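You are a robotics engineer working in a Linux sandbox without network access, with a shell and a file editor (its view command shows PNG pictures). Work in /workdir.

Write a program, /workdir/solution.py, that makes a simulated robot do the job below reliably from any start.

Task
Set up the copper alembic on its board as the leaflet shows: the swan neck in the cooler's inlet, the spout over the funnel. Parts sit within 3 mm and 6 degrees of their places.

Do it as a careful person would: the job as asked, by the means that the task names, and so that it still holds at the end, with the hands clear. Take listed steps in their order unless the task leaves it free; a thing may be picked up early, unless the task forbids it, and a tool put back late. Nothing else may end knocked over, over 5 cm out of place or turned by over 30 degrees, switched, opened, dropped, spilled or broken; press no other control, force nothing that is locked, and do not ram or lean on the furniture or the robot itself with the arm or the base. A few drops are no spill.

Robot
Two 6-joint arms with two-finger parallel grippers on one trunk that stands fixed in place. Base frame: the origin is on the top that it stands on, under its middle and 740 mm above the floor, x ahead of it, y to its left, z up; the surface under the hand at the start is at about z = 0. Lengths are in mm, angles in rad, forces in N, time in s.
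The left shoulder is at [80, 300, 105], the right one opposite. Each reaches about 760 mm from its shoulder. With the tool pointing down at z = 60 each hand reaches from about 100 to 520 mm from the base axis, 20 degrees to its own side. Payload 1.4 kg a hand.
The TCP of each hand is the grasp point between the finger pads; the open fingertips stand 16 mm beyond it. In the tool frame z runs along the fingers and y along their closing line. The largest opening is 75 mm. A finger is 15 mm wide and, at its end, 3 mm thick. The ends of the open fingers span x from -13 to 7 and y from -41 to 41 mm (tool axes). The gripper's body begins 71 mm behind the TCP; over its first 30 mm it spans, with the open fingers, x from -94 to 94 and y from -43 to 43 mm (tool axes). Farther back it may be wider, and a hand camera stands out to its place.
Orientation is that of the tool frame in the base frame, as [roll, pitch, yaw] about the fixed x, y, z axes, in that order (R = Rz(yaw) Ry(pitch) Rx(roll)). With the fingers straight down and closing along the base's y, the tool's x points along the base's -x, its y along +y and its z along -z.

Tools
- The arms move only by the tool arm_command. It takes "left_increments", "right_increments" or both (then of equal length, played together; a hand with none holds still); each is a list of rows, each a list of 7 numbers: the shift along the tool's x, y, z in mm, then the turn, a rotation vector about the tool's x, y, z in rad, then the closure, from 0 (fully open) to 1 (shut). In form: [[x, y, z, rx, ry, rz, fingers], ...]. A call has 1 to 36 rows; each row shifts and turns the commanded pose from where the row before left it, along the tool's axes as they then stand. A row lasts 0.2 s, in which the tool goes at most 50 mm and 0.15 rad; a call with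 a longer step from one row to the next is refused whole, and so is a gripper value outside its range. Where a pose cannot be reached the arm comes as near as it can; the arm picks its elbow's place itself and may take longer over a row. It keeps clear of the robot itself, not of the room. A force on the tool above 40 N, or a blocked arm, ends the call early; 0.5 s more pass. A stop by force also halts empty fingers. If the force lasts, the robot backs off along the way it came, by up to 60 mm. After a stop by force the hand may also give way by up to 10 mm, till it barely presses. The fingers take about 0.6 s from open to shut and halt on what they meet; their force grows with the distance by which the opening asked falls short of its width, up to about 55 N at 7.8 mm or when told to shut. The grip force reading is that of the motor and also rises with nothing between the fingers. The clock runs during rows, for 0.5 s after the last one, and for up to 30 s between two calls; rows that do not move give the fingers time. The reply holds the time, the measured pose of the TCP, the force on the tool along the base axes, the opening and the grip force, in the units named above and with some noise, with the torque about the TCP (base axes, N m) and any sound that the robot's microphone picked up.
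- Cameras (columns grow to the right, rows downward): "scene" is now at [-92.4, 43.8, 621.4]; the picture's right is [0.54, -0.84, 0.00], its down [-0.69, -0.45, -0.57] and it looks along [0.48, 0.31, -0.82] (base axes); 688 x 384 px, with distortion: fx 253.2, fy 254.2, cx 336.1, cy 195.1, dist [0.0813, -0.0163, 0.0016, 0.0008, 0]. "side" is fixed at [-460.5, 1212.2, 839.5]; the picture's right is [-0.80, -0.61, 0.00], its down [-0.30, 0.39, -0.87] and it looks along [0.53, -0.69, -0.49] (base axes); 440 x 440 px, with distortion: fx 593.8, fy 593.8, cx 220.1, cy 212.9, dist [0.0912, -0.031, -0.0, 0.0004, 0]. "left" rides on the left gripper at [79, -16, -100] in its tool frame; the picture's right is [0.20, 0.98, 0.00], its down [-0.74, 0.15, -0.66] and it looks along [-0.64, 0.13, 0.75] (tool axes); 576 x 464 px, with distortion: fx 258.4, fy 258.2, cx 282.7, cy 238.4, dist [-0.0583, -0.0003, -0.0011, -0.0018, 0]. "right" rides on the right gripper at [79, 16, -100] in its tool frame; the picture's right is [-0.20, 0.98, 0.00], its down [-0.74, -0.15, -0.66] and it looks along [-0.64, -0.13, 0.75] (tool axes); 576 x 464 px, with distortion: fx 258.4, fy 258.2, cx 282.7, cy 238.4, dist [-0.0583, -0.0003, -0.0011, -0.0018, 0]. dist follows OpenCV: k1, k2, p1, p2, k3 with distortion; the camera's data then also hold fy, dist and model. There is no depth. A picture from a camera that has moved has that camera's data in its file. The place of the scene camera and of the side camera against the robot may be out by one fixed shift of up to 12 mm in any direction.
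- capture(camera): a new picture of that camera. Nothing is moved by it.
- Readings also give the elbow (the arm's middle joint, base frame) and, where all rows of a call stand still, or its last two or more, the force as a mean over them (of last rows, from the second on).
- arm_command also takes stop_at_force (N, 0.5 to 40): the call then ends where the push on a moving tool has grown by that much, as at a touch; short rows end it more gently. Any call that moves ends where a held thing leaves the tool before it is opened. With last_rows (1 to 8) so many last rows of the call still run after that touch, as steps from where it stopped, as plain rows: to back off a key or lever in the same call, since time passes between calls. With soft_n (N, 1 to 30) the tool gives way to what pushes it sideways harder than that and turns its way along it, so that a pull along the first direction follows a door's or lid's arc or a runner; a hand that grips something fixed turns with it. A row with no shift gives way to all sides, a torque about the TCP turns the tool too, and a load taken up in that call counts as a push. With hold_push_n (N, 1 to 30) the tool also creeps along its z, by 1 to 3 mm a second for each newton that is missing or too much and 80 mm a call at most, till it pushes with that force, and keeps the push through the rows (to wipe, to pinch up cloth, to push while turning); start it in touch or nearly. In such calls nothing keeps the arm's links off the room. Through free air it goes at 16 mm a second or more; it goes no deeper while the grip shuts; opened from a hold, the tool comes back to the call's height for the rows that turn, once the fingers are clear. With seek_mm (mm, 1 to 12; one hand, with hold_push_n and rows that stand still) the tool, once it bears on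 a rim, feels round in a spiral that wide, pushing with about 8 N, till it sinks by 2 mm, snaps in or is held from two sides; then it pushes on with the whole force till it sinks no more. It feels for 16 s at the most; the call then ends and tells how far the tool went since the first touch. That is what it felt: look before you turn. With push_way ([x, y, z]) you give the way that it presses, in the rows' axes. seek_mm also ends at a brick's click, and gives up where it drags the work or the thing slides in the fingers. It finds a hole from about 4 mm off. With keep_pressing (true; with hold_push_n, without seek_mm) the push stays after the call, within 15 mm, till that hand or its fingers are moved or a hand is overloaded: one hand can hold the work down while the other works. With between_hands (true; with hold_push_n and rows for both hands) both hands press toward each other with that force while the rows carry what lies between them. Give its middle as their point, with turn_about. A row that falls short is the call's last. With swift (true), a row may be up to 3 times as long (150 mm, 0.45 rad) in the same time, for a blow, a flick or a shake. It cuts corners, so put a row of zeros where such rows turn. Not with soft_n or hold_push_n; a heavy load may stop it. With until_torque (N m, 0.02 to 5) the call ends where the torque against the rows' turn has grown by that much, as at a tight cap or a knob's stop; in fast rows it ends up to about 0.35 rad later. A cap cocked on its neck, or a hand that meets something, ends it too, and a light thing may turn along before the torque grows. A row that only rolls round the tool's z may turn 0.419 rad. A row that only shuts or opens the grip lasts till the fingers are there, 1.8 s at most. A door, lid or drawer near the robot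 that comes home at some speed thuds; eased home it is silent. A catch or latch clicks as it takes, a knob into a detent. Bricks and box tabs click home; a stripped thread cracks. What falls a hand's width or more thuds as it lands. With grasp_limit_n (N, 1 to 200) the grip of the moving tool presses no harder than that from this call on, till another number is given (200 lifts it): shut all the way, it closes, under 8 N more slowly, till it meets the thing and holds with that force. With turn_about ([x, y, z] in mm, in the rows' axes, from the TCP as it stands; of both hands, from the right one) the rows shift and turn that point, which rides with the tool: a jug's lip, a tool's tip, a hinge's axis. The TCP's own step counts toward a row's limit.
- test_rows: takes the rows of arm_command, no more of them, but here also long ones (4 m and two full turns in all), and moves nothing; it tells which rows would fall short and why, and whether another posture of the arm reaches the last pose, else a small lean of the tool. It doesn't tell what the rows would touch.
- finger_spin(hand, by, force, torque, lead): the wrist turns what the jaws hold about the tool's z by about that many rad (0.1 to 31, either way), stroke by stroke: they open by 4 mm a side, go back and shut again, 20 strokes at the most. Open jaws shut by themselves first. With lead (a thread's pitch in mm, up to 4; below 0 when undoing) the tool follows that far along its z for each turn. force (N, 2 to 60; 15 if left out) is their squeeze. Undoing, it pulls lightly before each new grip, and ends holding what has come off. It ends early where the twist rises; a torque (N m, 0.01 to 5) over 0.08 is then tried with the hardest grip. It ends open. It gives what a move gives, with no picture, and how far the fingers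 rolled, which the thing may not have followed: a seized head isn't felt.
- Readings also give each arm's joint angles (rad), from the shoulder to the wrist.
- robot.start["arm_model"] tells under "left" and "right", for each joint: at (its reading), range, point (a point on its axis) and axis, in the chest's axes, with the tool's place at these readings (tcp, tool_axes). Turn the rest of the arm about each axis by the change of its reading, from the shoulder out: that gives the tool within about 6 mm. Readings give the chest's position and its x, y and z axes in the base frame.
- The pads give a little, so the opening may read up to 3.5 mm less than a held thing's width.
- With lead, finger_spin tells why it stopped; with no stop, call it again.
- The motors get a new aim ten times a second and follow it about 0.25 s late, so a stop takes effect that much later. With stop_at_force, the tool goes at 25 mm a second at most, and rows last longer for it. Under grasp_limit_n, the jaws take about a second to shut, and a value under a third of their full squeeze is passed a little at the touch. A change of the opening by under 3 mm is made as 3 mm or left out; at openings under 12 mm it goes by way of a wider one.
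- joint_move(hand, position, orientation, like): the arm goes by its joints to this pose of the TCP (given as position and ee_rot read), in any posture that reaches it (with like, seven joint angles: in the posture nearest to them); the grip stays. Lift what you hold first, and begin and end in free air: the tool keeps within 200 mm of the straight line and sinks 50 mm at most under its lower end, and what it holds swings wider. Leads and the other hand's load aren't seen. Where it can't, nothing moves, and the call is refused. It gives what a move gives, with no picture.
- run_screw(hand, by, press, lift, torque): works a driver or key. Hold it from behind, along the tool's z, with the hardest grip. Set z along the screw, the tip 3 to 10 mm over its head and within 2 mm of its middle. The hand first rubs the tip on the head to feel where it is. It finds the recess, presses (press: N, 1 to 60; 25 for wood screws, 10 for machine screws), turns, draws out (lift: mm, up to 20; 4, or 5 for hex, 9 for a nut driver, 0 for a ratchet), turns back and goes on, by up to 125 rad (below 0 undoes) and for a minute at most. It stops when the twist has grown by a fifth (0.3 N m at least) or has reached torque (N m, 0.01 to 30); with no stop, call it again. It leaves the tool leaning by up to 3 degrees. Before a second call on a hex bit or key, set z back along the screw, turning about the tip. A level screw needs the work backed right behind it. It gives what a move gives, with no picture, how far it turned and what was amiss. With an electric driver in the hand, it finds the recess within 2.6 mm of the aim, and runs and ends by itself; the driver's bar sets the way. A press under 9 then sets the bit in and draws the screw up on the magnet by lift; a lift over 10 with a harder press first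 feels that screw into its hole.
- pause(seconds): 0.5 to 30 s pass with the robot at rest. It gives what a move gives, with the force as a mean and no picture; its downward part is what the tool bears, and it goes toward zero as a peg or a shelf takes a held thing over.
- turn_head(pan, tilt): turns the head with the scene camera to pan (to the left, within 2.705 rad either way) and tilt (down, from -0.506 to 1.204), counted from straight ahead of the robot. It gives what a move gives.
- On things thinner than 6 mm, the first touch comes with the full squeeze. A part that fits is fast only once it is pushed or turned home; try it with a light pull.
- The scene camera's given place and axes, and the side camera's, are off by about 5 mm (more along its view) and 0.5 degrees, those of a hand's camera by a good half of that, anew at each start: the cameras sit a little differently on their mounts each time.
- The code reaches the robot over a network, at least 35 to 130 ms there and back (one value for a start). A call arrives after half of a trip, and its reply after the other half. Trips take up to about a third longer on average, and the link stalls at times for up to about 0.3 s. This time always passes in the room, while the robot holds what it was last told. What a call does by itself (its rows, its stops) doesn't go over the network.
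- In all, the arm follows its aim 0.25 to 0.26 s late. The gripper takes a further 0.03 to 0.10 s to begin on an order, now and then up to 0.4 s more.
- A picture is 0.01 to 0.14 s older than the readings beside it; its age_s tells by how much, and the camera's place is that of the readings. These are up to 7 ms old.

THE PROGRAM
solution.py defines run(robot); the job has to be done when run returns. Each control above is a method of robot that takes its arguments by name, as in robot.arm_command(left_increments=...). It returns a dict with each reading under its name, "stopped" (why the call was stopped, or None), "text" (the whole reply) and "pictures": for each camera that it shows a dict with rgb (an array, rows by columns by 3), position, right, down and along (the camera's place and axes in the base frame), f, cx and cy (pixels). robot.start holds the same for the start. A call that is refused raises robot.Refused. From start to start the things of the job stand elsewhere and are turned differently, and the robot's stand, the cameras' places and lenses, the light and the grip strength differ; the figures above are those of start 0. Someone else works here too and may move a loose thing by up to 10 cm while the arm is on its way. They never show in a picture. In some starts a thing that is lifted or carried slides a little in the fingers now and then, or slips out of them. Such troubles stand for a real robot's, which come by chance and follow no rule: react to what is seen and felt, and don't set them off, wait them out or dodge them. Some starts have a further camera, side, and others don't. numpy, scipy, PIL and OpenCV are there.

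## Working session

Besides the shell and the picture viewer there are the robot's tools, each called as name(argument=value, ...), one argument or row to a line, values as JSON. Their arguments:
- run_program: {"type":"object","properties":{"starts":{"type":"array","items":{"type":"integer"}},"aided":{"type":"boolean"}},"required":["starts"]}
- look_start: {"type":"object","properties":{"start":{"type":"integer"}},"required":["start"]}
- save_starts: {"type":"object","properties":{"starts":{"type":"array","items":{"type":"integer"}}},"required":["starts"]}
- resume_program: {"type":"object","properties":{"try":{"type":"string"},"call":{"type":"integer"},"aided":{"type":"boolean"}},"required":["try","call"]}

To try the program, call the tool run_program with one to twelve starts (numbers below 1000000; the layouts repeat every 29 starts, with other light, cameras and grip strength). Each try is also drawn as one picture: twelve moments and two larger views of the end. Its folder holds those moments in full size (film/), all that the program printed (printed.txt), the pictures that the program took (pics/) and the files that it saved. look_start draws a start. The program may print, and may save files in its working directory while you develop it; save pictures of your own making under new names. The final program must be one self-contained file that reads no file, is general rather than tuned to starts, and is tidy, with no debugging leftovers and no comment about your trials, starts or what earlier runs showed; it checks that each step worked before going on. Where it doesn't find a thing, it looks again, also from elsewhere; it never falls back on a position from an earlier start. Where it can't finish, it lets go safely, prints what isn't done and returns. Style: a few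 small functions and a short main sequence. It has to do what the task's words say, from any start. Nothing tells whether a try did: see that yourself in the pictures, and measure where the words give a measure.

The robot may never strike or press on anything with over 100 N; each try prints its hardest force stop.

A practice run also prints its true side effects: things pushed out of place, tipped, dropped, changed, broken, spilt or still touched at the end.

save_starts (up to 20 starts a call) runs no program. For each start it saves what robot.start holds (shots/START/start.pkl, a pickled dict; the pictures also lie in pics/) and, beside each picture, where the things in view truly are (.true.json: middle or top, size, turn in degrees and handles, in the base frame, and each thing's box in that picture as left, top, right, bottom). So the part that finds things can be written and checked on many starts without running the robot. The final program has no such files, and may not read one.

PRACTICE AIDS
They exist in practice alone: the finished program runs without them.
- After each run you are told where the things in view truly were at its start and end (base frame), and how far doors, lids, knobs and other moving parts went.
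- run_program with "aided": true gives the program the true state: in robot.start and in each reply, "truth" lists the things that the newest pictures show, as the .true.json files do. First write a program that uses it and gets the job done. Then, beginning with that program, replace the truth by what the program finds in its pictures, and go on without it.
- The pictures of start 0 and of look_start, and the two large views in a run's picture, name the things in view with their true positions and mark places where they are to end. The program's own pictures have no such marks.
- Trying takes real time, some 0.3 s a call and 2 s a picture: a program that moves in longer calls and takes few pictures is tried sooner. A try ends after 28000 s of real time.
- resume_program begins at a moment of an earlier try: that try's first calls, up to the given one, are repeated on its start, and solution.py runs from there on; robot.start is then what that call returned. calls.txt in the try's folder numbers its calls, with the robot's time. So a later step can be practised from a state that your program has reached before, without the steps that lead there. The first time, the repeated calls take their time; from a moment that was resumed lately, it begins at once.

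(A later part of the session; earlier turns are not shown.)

```bash
cd /workdir; ls -la . dev src runs; wc -l src/* dev/*.py
```

```text
.:
total 100
drwxr-xr-x  8 agent agent  4096 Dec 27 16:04 .
drwxr-xr-x 22 root  root   4096 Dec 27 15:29 ..
drwxr-xr-x  3 agent agent  4096 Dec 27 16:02 dev
drwxr-xr-x  2 agent agent  4096 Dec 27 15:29 pics
drwxr-xr-x 12 agent agent  4096 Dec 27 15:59 runs
drwxr-xr-x 31 agent agent  4096 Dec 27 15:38 shots
-rw-r--r--  1 agent agent  1739 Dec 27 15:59 solution.py
drwxr-xr-x  2 agent agent  4096 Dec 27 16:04 src
drwxr-xr-x  3 agent agent  4096 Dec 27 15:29 start0
-rw-r--r--  1 agent agent 60623 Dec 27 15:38 truth.pkl

dev:
total 308036
drwxr-xr-x 3 agent agent      4096 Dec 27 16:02 .
drwxr-xr-x 8 agent agent      4096 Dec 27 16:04 ..
drwxr-xr-x 2 agent agent      4096 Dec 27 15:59 __pycache__
-rw-r--r-- 1 agent agent 154821021 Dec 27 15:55 calib1.pkl
-rw-r--r-- 1 agent agent      2020 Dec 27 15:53 calib1.py
-rw-r--r-- 1 agent agent 160519596 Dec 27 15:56 calib2.pkl
-rw-r--r-- 1 agent agent       679 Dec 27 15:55 calib2.py
-rw-r--r-- 1 agent agent       452 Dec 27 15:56 calib3.py
-rw-r--r-- 1 agent agent      2480 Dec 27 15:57 calib4.py
-rw-r--r-- 1 agent agent      4161 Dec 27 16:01 est.py
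-rw-r--r-- 1 agent agent      2471 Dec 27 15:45 ex.py
-rw-r--r-- 1 agent agent      2370 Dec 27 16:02 fing.py
-rw-r--r-- 1 agent agent      2091 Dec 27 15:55 geo.py
-rw-r--r-- 1 agent agent      2494 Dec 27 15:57 kin.py
-rw-r--r-- 1 agent agent       525 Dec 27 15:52 rect.py
-rw-r--r-- 1 agent agent      2518 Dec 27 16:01 replay.py
-rw-r--r-- 1 agent agent       603 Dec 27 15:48 sheet.py
-rw-r--r-- 1 agent agent      9752 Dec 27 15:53 vis.py

runs:
total 48
drwxr-xr-x 12 agent agent 4096 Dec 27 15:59 .
drwxr-xr-x  8 agent agent 4096 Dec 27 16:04 ..
drwxr-xr-x  3 agent agent 4096 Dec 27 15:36 002_start1
drwxr-xr-x  4 agent agent 4096 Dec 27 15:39 004_start0
drwxr-xr-x  4 agent agent 4096 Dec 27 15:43 005_start0
drwxr-xr-x  4 agent agent 4096 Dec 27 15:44 006_start0
drwxr-xr-x  4 agent agent 4096 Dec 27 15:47 007_start0
drwxr-xr-x  4 agent agent 4096 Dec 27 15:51 008_start14
drwxr-xr-x  4 agent agent 4096 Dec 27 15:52 008_start17
drwxr-xr-x  4 agent agent 4096 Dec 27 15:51 008_start19
drwxr-xr-x  4 agent agent 4096 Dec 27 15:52 008_start26
drwxr-xr-x  4 agent agent 4096 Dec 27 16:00 009_start17

src:
total 52
drwxr-xr-x 2 agent agent 4096 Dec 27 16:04 .
drwxr-xr-x 8 agent agent 4096 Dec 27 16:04 ..
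-rw-r--r-- 1 agent agent 2343 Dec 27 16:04 01_math.py
-rw-r--r-- 1 agent agent 8201 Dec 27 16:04 02_shapes.py
-rw-r--r-- 1 agent agent 5046 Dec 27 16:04 04_kin.py
-rw-r--r-- 1 agent agent 8457 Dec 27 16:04 05_picture.py
-rw-r--r-- 1 agent agent 5621 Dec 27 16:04 06_fit.py
   92 src/01_math.py
  179 src/02_shapes.py
  103 src/04_kin.py
  156 src/05_picture.py
  122 src/06_fit.py
   35 dev/calib1.py
   12 dev/calib2.py
    7 dev/calib3.py
   38 dev/calib4.py
   81 dev/est.py
   48 dev/ex.py
   40 dev/fing.py
   32 dev/geo.py
   53 dev/kin.py
    8 dev/rect.py
   39 dev/replay.py
    9 dev/sheet.py
  185 dev/vis.py
 1239 total
```

```bash
cd /workdir; cat src/01_math.py src/02_shapes.py src/04_kin.py
```

```text
"""Assembles the copper alembic on its board.

The arms are calibrated against the board by their hand cameras, every part is found and followed by fitting
its shape to the edges in the pictures, and each is steered into its seat by sight, in the leaflet's order.
Lengths are in mm and angles in rad; poses are 4 x 4 matrices.
"""
from dataclasses import dataclass, field
from functools import cache, cached_property

import cv2
import numpy as np
from scipy.linalg import block_diag
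from scipy.ndimage import map_coordinates
from scipy.spatial import ConvexHull
from scipy.spatial.transform import Rotation

RANDOM = np.random.default_rng(0)


class Trouble(Exception):
    """A step that did not work."""


# ---------------------------------------------------------------- poses

def norm(v):
    return np.linalg.norm(v, axis=-1)


def unit(v):
    return v / (norm(v)[..., None] + 1e-12)


def wrap(angle, period=2 * np.pi):
    return (angle + period / 2) % period - period / 2


def pose(rotation=np.eye(3), position=(0, 0, 0)):
    T = np.eye(4)
    T[:3, :3], T[:3, 3] = rotation, position
    return T


def shift(x=0., y=0., z=0.):
    return pose(position=(x, y, z))


def spin(axis, angle):
    """The turn about 'x', 'y' or 'z'; an array of angles gives an array of poses."""
    j, k = {'x': (1, 2), 'y': (2, 0), 'z': (0, 1)}[axis]
    T = np.tile(np.eye(4), np.shape(angle) + (1, 1))
    T[..., j, j] = T[..., k, k] = np.cos(angle)
    T[..., k, j], T[..., j, k] = np.sin(angle), -np.sin(angle)
    return T


def inv(T):
    return np.linalg.inv(T)


def apply(T, points):
    return np.asarray(points) @ np.swapaxes(T[..., :3, :3], -1, -2) + (T[:3, 3] if T.ndim == 2 else T[..., None, :3, 3])


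def to_pose(twist):
    return pose(Rotation.from_rotvec(twist[3:]).as_matrix(), twist[:3])


def to_twist(T):
    return np.r_[T[:3, 3], Rotation.from_matrix(T[:3, :3]).as_rotvec()]


def adjoint(T):
    A = block_diag(T[:3, :3], T[:3, :3])
    A[:3, 3:] = np.cross(T[:3, 3], T[:3, :3].T).T
    return A


def heading(T):
    return np.arctan2(T[1, 0], T[0, 0])


def lean(T):
    return np.arccos(np.clip(T[2, 2], -1, 1))


def between(A, B, count):
    """Poses on the straight way from A to B, without A."""
    twist = to_twist(inv(A) @ B)
    return np.array([A @ to_pose(twist * k / count) for k in range(1, count + 1)])


# ---------------------------------------------------------------- shapes
# A shape gives the signed distance of points from it, points on its skin, and the edges that an eye sees on it.

POINT, TANGENT, OUTWARD, RIM, LABEL, WEIGHT, SHAPE = slice(0, 3), slice(3, 6), slice(6, 9), 9, 10, 11, 12


def spread(a, b, step):
    count = max(1, round(norm(b - a) / step))
    return a + np.outer((np.arange(count) + .5) / count, b - a)


def spokes(radius, step):
    angle = np.linspace(0, 2 * np.pi, max(8, int(2 * np.pi * radius / step)), endpoint=False)
    return np.c_[np.cos(angle), np.sin(angle), 0 * angle]


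def line_distance(points, line):
    start, run = line[:-1], np.diff(line, axis=0)
    offset = points[..., None, :] - start
    share = np.clip((offset * run).sum(-1) / (run * run).sum(-1), 0, 1)
    return norm(offset - share[..., None] * run).min(-1)


def straight_edge(a, b, outward, rim, label, eye, step):
    tangent = unit(b - a)
    seen = max(norm(np.cross(tangent, unit(eye - a))), .05)
    points = spread(a, b, step / seen)
    rest = np.r_[tangent, outward, rim, label, min(1, norm(b - a) * seen / step)]
    return np.c_[points, np.tile(rest, (len(points), 1))]


def round_edge(points, spoke, outward, rim, label):
    ones = np.ones(len(points))
    return np.c_[points, spoke[:, [1, 0, 2]] * (-1, 1, 0), outward, rim * ones, label * ones, ones]


class Lathe:
    """A solid of revolution about z. Its profile of (r, z) runs outwards along the bottom, up, and back."""

    def __init__(self, tone, profile):
        self.tone, self.profile = tone, np.array(profile, float)
        self.normals = unit(np.diff(self.profile, axis=0))[:, ::-1] * (1, -1)
        self.low, self.high = np.array([0, self.profile[:, 1].min() - 4]), self.profile.max(0) + 4

    @cached_property
    def table(self):
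        grid = np.stack(np.meshgrid(*[np.arange(a, b + 1, .5) for a, b in zip(self.low, self.high)], indexing='ij'), -1)
        r, z, inside = grid[..., 0], grid[..., 1] + 1e-6, False
        for a, b in zip(self.profile, np.roll(self.profile, -1, 0)):
            if a[1] != b[1]:
                inside ^= ((a[1] > z) != (b[1] > z)) & (r < a[0] + (z - a[1]) * (b[0] - a[0]) / (b[1] - a[1]))
        return line_distance(grid, self.profile) * np.where(inside, -1, 1)

    def distance(self, points):
        flat = np.stack([np.hypot(points[..., 0], points[..., 1]), points[..., 2]], -1)
        near = np.clip(flat, self.low, self.high)
        inner = map_coordinates(self.table, np.moveaxis((near - self.low) * 2, -1, 0), order=1)
        outer = norm(flat - near)
        return np.where(outer > 0, np.maximum(outer + 4, np.hypot(inner, outer)), inner)

    def skin(self, step):
        along = np.r_[0, np.cumsum(norm(np.diff(self.profile, axis=0)))]
        marks = np.arange(step / 2, along[-1], step)
        rings = zip(*[np.interp(marks, along, column) for column in self.profile.T])
        return np.vstack([spokes(r, step) * r + (0, 0, z) for r, z in rings])

    def edges(self, eye, step):
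        found = []
        for i, (r, z) in enumerate(self.profile[1:-1]):
            spoke, (m, n) = spokes(r, step), self.normals[i:i + 2]
            points, below, above = spoke * r + (0, 0, z), spoke * m[0] + (0, 0, m[1]), spoke * n[0] + (0, 0, n[1])
            front = [((eye - points) * normal).sum(1) > 0 for normal in (below, above)]
            rim = (front[0] != front[1]) & (m[0] * n[1] > m[1] * n[0])
            crease = front[0] & front[1] & (m @ n < .8)
            found.append(round_edge(points, spoke, unit(below + above), rim, 2 * i + 1)[rim | crease])
        for i, (a, b, n) in enumerate(zip(self.profile, self.profile[1:], self.normals)):
            cosine = (a[0] - n[1] * (eye[2] - a[1]) / n[0]) / (norm(eye[:2]) + 1e-6) if n[0] > .05 else 1
            for sign in (1, -1) if abs(cosine) < 1 else ():
                angle = np.arctan2(eye[1], eye[0]) + sign * np.arccos(cosine)
                lifted = [np.array([r * np.cos(angle), r * np.sin(angle), z]) for r, z in (a, b, n)]
                found.append(straight_edge(*lifted, 1, 2 * i, eye, step))
        return np.vstack(found)


class Pipe:
    """A round rod along a line of points."""

    def __init__(self, tone, radius, line):
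        self.tone, self.radius, self.line = tone, radius, np.array(line, float)

    def distance(self, points):
        return line_distance(points, self.line) - self.radius

    def skin(self, step):
        middle = np.vstack([spread(a, b, step) for a, b in zip(self.line, self.line[1:])] + [self.line[-1:]])
        return np.vstack([middle + side * self.radius for side in np.r_[np.eye(3)[:2], -np.eye(3)[:2]]])

    def edges(self, eye, step):
        found = []
        for i, (a, b) in enumerate(zip(self.line, self.line[1:])):
            tangent = unit(b - a)
            toward = eye - a - (eye - a) @ tangent * tangent
            cosine = min(1, self.radius / norm(toward))
            for sign in (1, -1):
                n = cosine * unit(toward) + sign * np.sqrt(1 - cosine ** 2) * np.cross(tangent, unit(toward))
                found.append(straight_edge(a + self.radius * n, b + self.radius * n, n, 1, i, eye, step))
        return np.vstack(found)


class Block:
    """The convex hull of some corners, with round holes (x, y, radius, depth) in its top."""

    def __init__(self, tone, corners, holes=()):
        hull = ConvexHull(corners)
        self.tone, self.holes, self.corners, self.top = tone, holes, hull.points, hull.points[:, 2].max()
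        self.planes, normal = np.unique(hull.equations.round(6), axis=0), hull.equations[:, :3]
        self.lines = [(*hull.points[np.delete(hull.simplices[i], k)], normal[i], normal[j])
                      for i, neighbours in enumerate(hull.neighbors) for k, j in enumerate(neighbours)
                      if i < j and normal[i] @ normal[j] < .999]

    def distance(self, points):
        distance = (points @ self.planes[:, :3].T + self.planes[:, 3]).max(-1)
        for x, y, radius, depth in self.holes:
            distance = np.maximum(distance, np.minimum(radius - norm(points[..., :2] - (x, y)), points[..., 2] - self.top + depth))
        return distance

    def skin(self, step):
        low, high = self.corners.min(0), self.corners.max(0)
        grid = np.stack(np.meshgrid(*[np.linspace(a, b, int((b - a) / step) + 2) for a, b in zip(low, high)]), -1).reshape(-1, 3)
        return grid[np.abs(self.distance(grid)) < .5]

    def edges(self, eye, step):
        found = [np.zeros((0, SHAPE))]
        for i, (a, b, m, n) in enumerate(self.lines):
            fronts = int((eye - a) @ m > 0) + int((eye - a) @ n > 0)
            if fronts:
                found.append(straight_edge(a, b, unit(m + n), fronts == 1, i, eye, 1.5 * step))
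        for i, (x, y, radius, _) in enumerate(self.holes if eye[2] > self.top else ()):
            spoke = spokes(radius, step)
            found.append(round_edge(spoke * radius + (x, y, self.top), spoke, unit((0, 0, 1) - spoke), 0, 100 + i))
        return np.vstack(found)


def box(xs, ys, zs):
    return [(x, y, z) for x in xs for y in ys for z in zs]


class Body:
    """Shapes that move together."""

    def __init__(self, *shapes):
        self.shapes = shapes

    @cached_property
    def bounds(self):
        points = np.vstack([shape.corners if isinstance(shape, Block) else shape.skin(2) for shape in self.shapes])
        return points.min(0) - 1, points.max(0) + 1

    @cached_property
    def middle(self):
        return sum(self.bounds) / 2

    @cached_property
    def skin(self):
        return np.vstack([shape.skin(9) for shape in self.shapes])

    def distance(self, points, within=50):
        """Signed distances, exact only up to `within`."""
        distance = norm(points - np.clip(points, *self.bounds))
        near = distance <= within
        if near.any():
            distance[near] = np.min([shape.distance(points[near]) for shape in self.shapes], axis=0)
        return distance

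    def edges(self, eye, step):
        found = [shape.edges(eye, step) for shape in self.shapes]
        return np.vstack([np.c_[edges, np.full(len(edges), i)] for i, edges in enumerate(found)])


# ---------------------------------------------------------------- the robot's build

SIDE = {'left': 1, 'right': -1}
LOWEST = np.array([-2.583, -1.535, .035, -1.535, .035, -2.059])
HIGHEST = np.array([3.019, 2.059, 3.054, 1.535, 3.106, 2.059])
PARKED = np.array([0, -.7, 1.3, .9, np.pi / 2, 0])
UPPER_ARM, FOREARM, FOREARM_BEND, WRIST, HAND, HAND_OFFSET = 264., 245., 60., 74., 166.3, 44.
OPENING = 75.


def links(hand, q):
    """The frames of the six links, the tool last, for joint angles of any leading shape."""
    side, q = SIDE[hand], np.moveaxis(np.asarray(q), -1, 0)
    frames = [shift(60, 300 * side, 105) @ spin('z', -side * q[0])]
    for step in (shift(x=20) @ spin('y', q[1]), shift(z=UPPER_ARM) @ spin('y', q[2]),
                 shift(-FOREARM_BEND, 0, FOREARM) @ spin('y', q[3]),
                 shift(z=WRIST) @ spin('x', side * (np.pi / 2 - q[4])),
                 spin('z', -side * q[5]) @ shift(HAND_OFFSET, 0, HAND)):
        frames.append(frames[-1] @ step)
    return np.array(frames)


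def joint_angles(hand, T):
    """The joint angles for tool poses of any leading shape; the elbow is out of range where they are too far."""
    side = SIDE[hand]
    x, y, z = np.moveaxis((T @ (-HAND_OFFSET, 0, -HAND, 1))[..., :3] - (60, 300 * side, 105), -1, 0)
    yaw = np.arctan2(y, x)
    R = spin('z', -yaw) @ T
    pitch = (np.arctan2(R[..., 0, 2], R[..., 2, 2]) + 1) % (2 * np.pi) - 1
    swing = -np.arcsin(np.clip(R[..., 1, 2], -1, 1))
    R = spin('x', -swing) @ spin('y', -pitch) @ R
    out, up = np.hypot(x, y) - 20 - WRIST * np.sin(pitch), z - WRIST * np.cos(pitch)
    length = np.hypot(FOREARM, FOREARM_BEND)
    cosine = (out ** 2 + up ** 2 - UPPER_ARM ** 2 - length ** 2) / (2 * UPPER_ARM * length)
    bend = np.arccos(np.clip(cosine, -1, 1))
    shoulder = np.arctan2(out, up) - np.arctan2(length * np.sin(bend), UPPER_ARM + length * np.cos(bend))
    elbow = np.where(np.abs(cosine) < .975, bend + np.arctan2(FOREARM_BEND, FOREARM), -1)
    return np.stack([-side * yaw, shoulder, elbow, pitch - shoulder - elbow, np.pi / 2 - side * swing,
                     -side * np.arctan2(R[..., 1, 0], R[..., 0, 0])], -1)


def slack(q):
    """How far the joints are from their ends."""
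    return np.minimum(q - LOWEST, HIGHEST - q).min(-1)


def aim(azimuth, tilt):
    """The tool's turn with its fingers tilted from straight down toward the azimuth, closing level."""
    return spin('z', azimuth) @ spin('y', np.pi - tilt)


def weight_torques(hand, frames):
    """The arm's own weight as torques on joints 2 to 5, in N m."""
    masses = [(1, (0, 0, 130), 1.5), (2, (-50, 0, 120), 1.), (3, (0, 0, 60), .8), (5, (-44, 0, -110), .8)]
    axes = [frames[1][..., :3, 1], frames[2][..., :3, 1], frames[3][..., :3, 1], -SIDE[hand] * frames[4][..., :3, 0]]
    torques = np.zeros(frames.shape[1:-2] + (4,))
    for link, centre, mass in masses:
        for j, axis in enumerate(axes[:link]):
            arm = (frames[link] @ (*centre, 1))[..., :3] - frames[j + 1][..., :3, 3]
            torques[..., j] += .00981 * mass * (arm[..., 0] * axis[..., 1] - arm[..., 1] * axis[..., 0])
    return torques


@cache
def fingers(width):
    """Both fingers at this opening, from cross sections (z, near x, far x, thickness, gap)."""
    sections = [(14.2, 7.5, -4.7, 2.5, 0), (-12.6, 8, -27.4, 6.8, .6), (-52, 8.2, -63.5, 23, 2.5)]
    blocks = []
    for side in (1, -1):
        cuts = [[(x, side * (width / 2 + y), z) for x, y in ((near, gap), (near, thick), (far, gap), (.7 * far + .3 * near, gap + 2.5))]
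                for z, near, far, thick, gap in sections]
        blocks += [Block('dark', cuts[0] + cuts[1]), Block('dark', cuts[1] + cuts[2])]
    return Body(*blocks)


PALM = Body(Block('dark', box((-96, 12), (-64, 64), (-90, -52))))


def beads(a, b, radius, step):
    a, b = np.array(a, float), np.array(b, float)
    points = np.linspace(a, b, int(norm(b - a) / step) + 2)
    return np.c_[points, np.full(len(points), radius)]


ARM_BALLS = {1: beads((0, 0, 110), (0, 0, 264), 46, 50),
             2: np.vstack([beads((-60, 0, 0), (-60, 0, 245), 42, 45)]),
             3: np.array([(-62, 0, 74, 44), (0, 0, 74, 40)], float)}


@cache
def hand_balls(hand, width):
    """Balls (x, y, z, radius) in the tool's frame that cover the hand and its camera."""
    balls = [beads((-44, 0, -170), (-44, 0, -100), 34, 25), beads((-20, 0, -122), (65, -16 * SIDE[hand], -114), 9, 15),
             [(82, -16 * SIDE[hand], -112, 22)]]
    balls += [beads((x, -36, -78), (x, 36, -78), 18, 18) for x in (-80, -56, -32, -8)]
    for side in (1, -1):
        y = side * width / 2
        balls += [beads((x, y + side * 1.5, 13), (x2, y + side * 4, -12), 2, 4) for x, x2 in ((6, 6), (1, -10), (-3.5, -25))]
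        balls += [beads((x, y + side * 4.5, -16), (x2, y + side * 13, -54), 4.5, 7) for x, x2 in ((4, 4), (-12, -30), (-26, -60))]
        balls += [beads((2, y + side * 11, -30), (2, y + side * 21, -54), 5, 8), beads((0, y + side * 14, -64), (-84, y + side * 14, -64), 12, 14)]
    return np.vstack(balls)
```

```bash
cd /workdir; cat src/05_picture.py src/06_fit.py
```

```text
# ---------------------------------------------------------------- fitting shapes to the edges in a picture

class Picture:
    def __init__(self, data):
        axes = Rotation.from_matrix(np.c_[data['right'], data['down'], data['along']]).as_matrix()
        self.given, self.rgb = pose(axes, data['position']), data['rgb']
        self.focal, self.centre = np.array([data['f'], data.get('fy', data['f'])]), np.array([data['cx'], data['cy']])
        self.distortion, self.size = data.get('dist', np.zeros(5)), np.array(self.rgb.shape[1::-1])
        self.image = cv2.GaussianBlur(self.rgb.astype('f4'), (0, 0), .6)
        self.blurred = {}

    def project(self, points):
        depth = np.maximum(points[..., 2], 5)
        x, y = points[..., 0] / depth, points[..., 1] / depth
        k1, k2, p1, p2, k3 = self.distortion
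        rr = np.minimum(x * x + y * y, 4)
        gain = 1 + rr * (k1 + rr * (k2 + rr * k3))
        bent = [x * gain + 2 * p1 * x * y + p2 * (rr + 2 * x * x), y * gain + p1 * (rr + 2 * y * y) + 2 * p2 * x * y]
        return np.stack(bent, -1) * self.focal + self.centre

    def shows(self, points):
        pixels = self.project(points)
        return (points[..., 2] > 15) & ((pixels > 3) & (pixels < self.size - 4)).all(-1)

    @cached_property
    def grain(self):
        """The direction of the edges as (cos, sin) of twice their angle, of length 1 on a clear edge."""
        light = np.log(cv2.GaussianBlur(self.image, (0, 0), .7) + 30)
        dx, dy = cv2.Sobel(light, -1, 1, 0) / 8, cv2.Sobel(light, -1, 0, 1) / 8
        xx, yy, xy = (dx * dx).sum(2), (dy * dy).sum(2), (dx * dy).sum(2)
        return np.dstack([xx - yy, 2 * xy]) / (xx + yy + 4e-4 + 1.5 * cv2.GaussianBlur(xx + yy, (0, 0), 2))[..., None] * 2

    def agreement(self, pixels, normals, blur):
        """How well each row of pixels lies on edges with these normals."""
        if blur not in self.blurred:
            self.blurred[blur] = cv2.GaussianBlur(self.grain, (0, 0), blur)
        wanted = np.stack([normals[..., 0] ** 2 - normals[..., 1] ** 2, 2 * normals[..., 0] * normals[..., 1]], -1).astype('f4')
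        return (cv2.remap(self.blurred[blur], pixels.astype('f4'), None, cv2.INTER_LINEAR) * wanted).sum(2).mean(1)

    def crossings(self, pixels, normals, reach):
        """Where edges cross the normal through each pixel, and their contrast."""
        steps, across = np.arange(-reach - 1, reach + 1.1, .5), normals[:, None, ::-1] * (1, -1)
        line = pixels[:, None] + steps[:, None] * normals[:, None]
        colour = sum(cv2.remap(self.image, (line + k * across).astype('f4'), None, cv2.INTER_CUBIC,
                               borderMode=cv2.BORDER_REPLICATE) for k in (-1, 0, 1)) / 3
        slope = norm(colour[:, 2:] - colour[:, :-2])
        before, here, after = slope[:, :-2], slope[:, 1:-1], slope[:, 2:]
        peak = (here > before) & (here >= after)
        where = steps[2:-2] + peak * .25 * (before - after) / np.minimum(before - 2 * here + after, -1e-6)
        return where, peak * here / (colour[:, 2:-2].mean(2) + 30)


def unhidden(points, bodies, margin=0.):
    """Which points, in the camera's frame, are not behind any of the (body, pose) pairs."""
    steps = np.minimum(np.geomspace(1.5, 330, 44), norm(points)[:, None])
    rays = points[:, None] - unit(points)[:, None] * steps[..., None]
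    seen = np.ones(len(points), bool)
    for body, T in bodies:
        seen[seen] = (body.distance(apply(inv(T), rays[seen]), margin) > np.minimum(margin, steps[seen] / 20) - .12).all(1)
    return seen


def outline(picture, body, T, others=(), spacing=3.):
    """The edges of a body at pose T, in the camera's frame, that the picture should show."""
    eye = inv(T)[:3, 3]
    edges = body.edges(eye, spacing * max(norm(eye - body.middle), 60) / picture.focal[0])
    edges = edges[picture.shows(apply(T, edges[:, POINT]))]
    edges = edges[unhidden(apply(T, edges[:, POINT] + .15 * edges[:, OUTWARD]), [(body, T)])]
    return edges[unhidden(apply(T, edges[:, POINT] + .15 * edges[:, OUTWARD]), others, 1.5)]


def linearise(picture, edges, T):
    """The edges' pixels, their outward normals, and the pixels' change with a twist of the pose."""
    points = apply(T, edges[:, POINT])
    pixels = picture.project(points)
    slope = np.stack([(picture.project(points + step / 100) - pixels) * 100 for step in np.eye(3)], -1)
    tangent, outward = [np.einsum('nij,nj->ni', slope, edges[:, k] @ T[:3, :3].T) for k in (TANGENT, OUTWARD)]
    normals = unit(tangent)[:, ::-1] * (1, -1)
    normals *= np.where((normals * outward).sum(1) < 0, -1, 1)[:, None]
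    return pixels, normals, np.concatenate([slope, np.cross(points[:, None], slope)], -1)


def search(picture, pixels, normals, motion, covariance):
    """The few twists, likely under the covariance, that best lay the pixels on edges."""
    values, vectors = np.linalg.eigh(covariance)
    root = vectors * np.sqrt(np.maximum(values, 0))
    _, spans, modes = np.linalg.svd((motion @ root).reshape(-1, 6) / np.sqrt(len(pixels)), full_matrices=False)
    count = max(1, (spans > .4).sum())
    spans, basis = spans[:count], root @ modes[:count].T
    moves = (motion @ basis).reshape(-1, count).T.astype('f4')
    tries = RANDOM.normal(size=(3000 if spans[0] > 4 else 600, count)) * 1.3
    tries[0], blur = 0, np.clip(spans[0] / 4, 1, 4)
    for keep in (20, 20, 20, 8, 5, 3):
        moved = pixels + (tries.astype('f4') @ moves).reshape(len(tries), -1, 2)
        scores = picture.agreement(moved, normals, round(2 * blur) / 2) * np.exp(-.02 * norm(tries) ** 2)
        best, rest = [], tries[np.argsort(-scores)[:400]]
        while len(rest) and len(best) < keep:
            best.append(rest[0])
            rest = rest[norm((rest - rest[0]) * spans) > 1.5 * blur]
        jitter = RANDOM.normal(size=(30, len(best), count)) * np.minimum(.8 * blur / spans, .7)
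        jitter[0] = 0
        tries, blur = (best + jitter).reshape(-1, count), max(1, .7 * blur)
    return np.array(best) @ basis.T


def nearest_crossing(where, contrast, expected, tolerance):
    weights = (contrast > .015) * contrast / (contrast + .05) * np.exp(-.5 * ((where - expected[:, None]) / tolerance) ** 2)
    choice = np.arange(len(where)), weights.argmax(1)
    return where[choice], weights[choice]


@dataclass
class Match:
    """A pose in the camera's frame, the share of its edges that the picture bears out, and their information."""
    T: np.ndarray
    quality: float = 0.
    count: float = 0.
    information: np.ndarray = None


def refine(picture, edges, T, expected, covariance):
    prior = inv(covariance)
    for tolerance in (2., 1.4, 1., .7, .6):
        pixels, normals, motion = linearise(picture, edges, T)
        slope, twist = np.einsum('ni,nij->nj', normals, motion), np.zeros(6)
        crossings, away = picture.crossings(pixels, normals, max(3, int(3 * tolerance))), to_twist(T @ inv(expected))
        for _ in range(4):
            offsets, weights = nearest_crossing(*crossings, slope @ twist, tolerance)
            weights *= edges[:, WEIGHT]
            weighted = slope.T * weights / tolerance ** 2
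            twist = np.linalg.solve(weighted @ slope + prior, weighted @ offsets - prior @ away)
        T = to_pose(twist) @ T
    return Match(T, weights.sum() / edges[:, WEIGHT].sum(), edges[:, WEIGHT].sum(), weighted @ slope)


def track(picture, body, expected, covariance, others=(), usable=None):
    """Fits a body to the picture, starting from its expected pose in the camera's frame."""
    def edges_at(T):
        edges = outline(picture, body, T, others)
        return edges[usable(edges)] if usable else edges

    edges, matches = edges_at(expected), [Match(expected)]
    if len(edges) < 12:
        return matches[0]
    covariance = covariance + np.diag([.1] * 3 + [1e-4] * 3) ** 2
    pixels, normals, motion = linearise(picture, edges, expected)
    doubt = np.sqrt(np.einsum('nij,jk,nik->n', motion, covariance, motion).mean())
    for twist in search(picture, pixels, normals, motion, covariance) if doubt > 1.2 else [np.zeros(6)]:
        match = Match(to_pose(twist) @ expected)
        for _ in range(2 if doubt > 4 else 1):
            edges = edges_at(match.T) if doubt > 1.2 else edges
            match = refine(picture, edges, match.T, expected, covariance) if len(edges) >= 12 else Match(expected)
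        matches.append(match)
    return max(matches, key=lambda match: match.quality)


# ---------------------------------------------------------------- one estimate of the arms' errors and all poses

UNKNOWNS = 900
PLAY = np.array([.0012, .001, .001, .002, .002, .003])
ARM_DOUBT = np.r_[6, 3, 3, .008, .016, .016, .025, .012, .016, .05, .03, .07, .001, .001, .004, .005, [.005] * 6]


@dataclass
class Shot:
    """A picture, the joint readings beside it, and the (place, pose, information) of what was seen in it."""
    camera: object
    joints: dict
    picture: Picture
    sightings: list = field(default_factory=list)

    def relative(self, place):
        """A place's pose in the camera's frame, and how it changes with the unknowns."""
        (camera, camera_slope), (T, slope) = self.camera.chain(self.joints), place.chain(self.joints)
        return inv(camera) @ T, adjoint(inv(camera)) @ (slope - camera_slope)


class Estimate:
    """Least squares over all sightings. The joints' play is an unknown of the newest shot alone."""

    def __init__(self):
        self.x, self.doubt, self.used = np.zeros(UNKNOWNS), np.ones(UNKNOWNS), 0
        self.covariance, self.shots = np.eye(UNKNOWNS), []
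        self.old_matrix, self.old_vector = np.zeros((UNKNOWNS, UNKNOWNS)), np.zeros(UNKNOWNS)
        self.play = self.add(PLAY)

    def add(self, doubt):
        index = np.arange(self.used, self.used + len(doubt))
        if index[-1] >= UNKNOWNS:
            raise Trouble('too many attempts')
        self.used, self.doubt[index], self.covariance[index, index] = index[-1] + 1, doubt, np.square(doubt)
        return index

    def accumulate(self, shot, matrix, vector):
        if not shot.sightings:
            return
        chains = [shot.relative(place) for place, _, _ in shot.sightings]
        slope, weight = np.vstack([slope for _, slope in chains]), block_diag(*[seen[2] for seen in shot.sightings])
        target = np.concatenate([to_twist(seen[1] @ inv(T)) for seen, (T, _) in zip(shot.sightings, chains)]) + slope @ self.x
        if shot is not self.shots[-1]:
            gain = weight @ slope[:, self.play]
            weight = weight - gain @ np.linalg.solve(np.diag(PLAY ** -2) + slope[:, self.play].T @ gain, gain.T)
            slope[:, self.play] = 0
        active = np.flatnonzero(slope.any(0))
        matrix[np.ix_(active, active)] += slope[:, active].T @ weight @ slope[:, active]
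        vector[active] += slope[:, active].T @ weight @ target

    def solve(self):
        while len(self.shots) > 14:
            self.accumulate(self.shots.pop(0), self.old_matrix, self.old_vector)
        n = self.used
        matrix, vector = self.old_matrix[:n, :n] + np.diag(self.doubt[:n] ** -2), self.old_vector[:n].copy()
        for shot in self.shots:
            self.accumulate(shot, matrix, vector)
        self.covariance[:n, :n] = inv(matrix)
        self.x[:n] = self.covariance[:n, :n] @ vector


class Place:
    """A pose on a parent (None for the table), known to within a doubt for each of its shifts and turns."""

    def __init__(self, estimate, parent, T, doubt, pivot=(0, 0, 0)):
        self.estimate, self.parent, self.index = estimate, parent, estimate.add(doubt)
        self.start, self.back = T @ shift(*pivot), inv(shift(*pivot))

    def local(self):
        return self.start @ to_pose(self.estimate.x[self.index]) @ self.back

    def chain(self, joints):
        P, slope = self.parent.chain(joints) if self.parent else (np.eye(4), np.zeros((6, UNKNOWNS)))
        slope[:, self.index] += adjoint(P @ self.start @ shift(*self.estimate.x[self.index[:3]]))
        return P @ self.local(), slope


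class Tool:
    """An arm's true kinematics: its foot's pose and its joints' offsets, flex and scale are unknowns."""

    def __init__(self, estimate, hand):
        self.estimate, self.hand, self.index, self.foot = estimate, hand, estimate.add(ARM_DOUBT), shift(60, 300 * SIDE[hand])

    def base(self):
        return self.foot @ to_pose(self.estimate.x[self.index[:6]]) @ inv(self.foot)

    def bending(self, q):
        torques = weight_torques(self.hand, links(self.hand, q))[..., None, :]
        spans = (q - (0, .5, 1.3, 1, 1.57, 0))[..., None, :]
        return np.concatenate([np.eye(6) + 0 * spans, np.eye(6)[:, 1:5] * torques, np.eye(6) * spans], -1)

    def error(self, q):
        return self.bending(q) @ self.estimate.x[self.index[6:]] + self.estimate.x[self.estimate.play]

    def frames(self, q):
        return self.base() @ links(self.hand, q + self.error(q))

    def readings(self, T):
        """The joint readings at which the tool is truly at T."""
        true = joint_angles(self.hand, inv(self.base()) @ T)
        return true - self.error(true - self.error(true))

    def chain(self, joints):
        q, sign = joints[self.hand], -SIDE[self.hand]
        frames = self.frames(q)
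        axes = frames[range(6), :3, (2, 1, 1, 1, 0, 2)] * np.c_[[sign, 1, 1, 1, sign, sign]]
        twists = np.c_[np.cross(frames[[0, 1, 2, 3, 4, 4], :3, 3], axes), axes].T
        slope = np.zeros((6, UNKNOWNS))
        slope[:, self.index], slope[:, self.estimate.play] = np.c_[adjoint(self.foot), twists @ self.bending(q)], twists
        return frames[5], slope


def tempered(match, body):
    """A match's information, less what the errors of the shape's model take from it."""
    centre = match.T @ shift(*body.middle)
    ray = np.r_[centre[:3, 3], 0, 0, 0]
    floor = adjoint(centre) @ np.diag([.15] * 3 + [.002] * 3) ** 2 @ adjoint(centre).T + np.outer(ray, ray) * .003 ** 2
    information = np.linalg.solve(np.eye(6) + match.information @ floor, match.information)
    return (information + information.T) / 2
```

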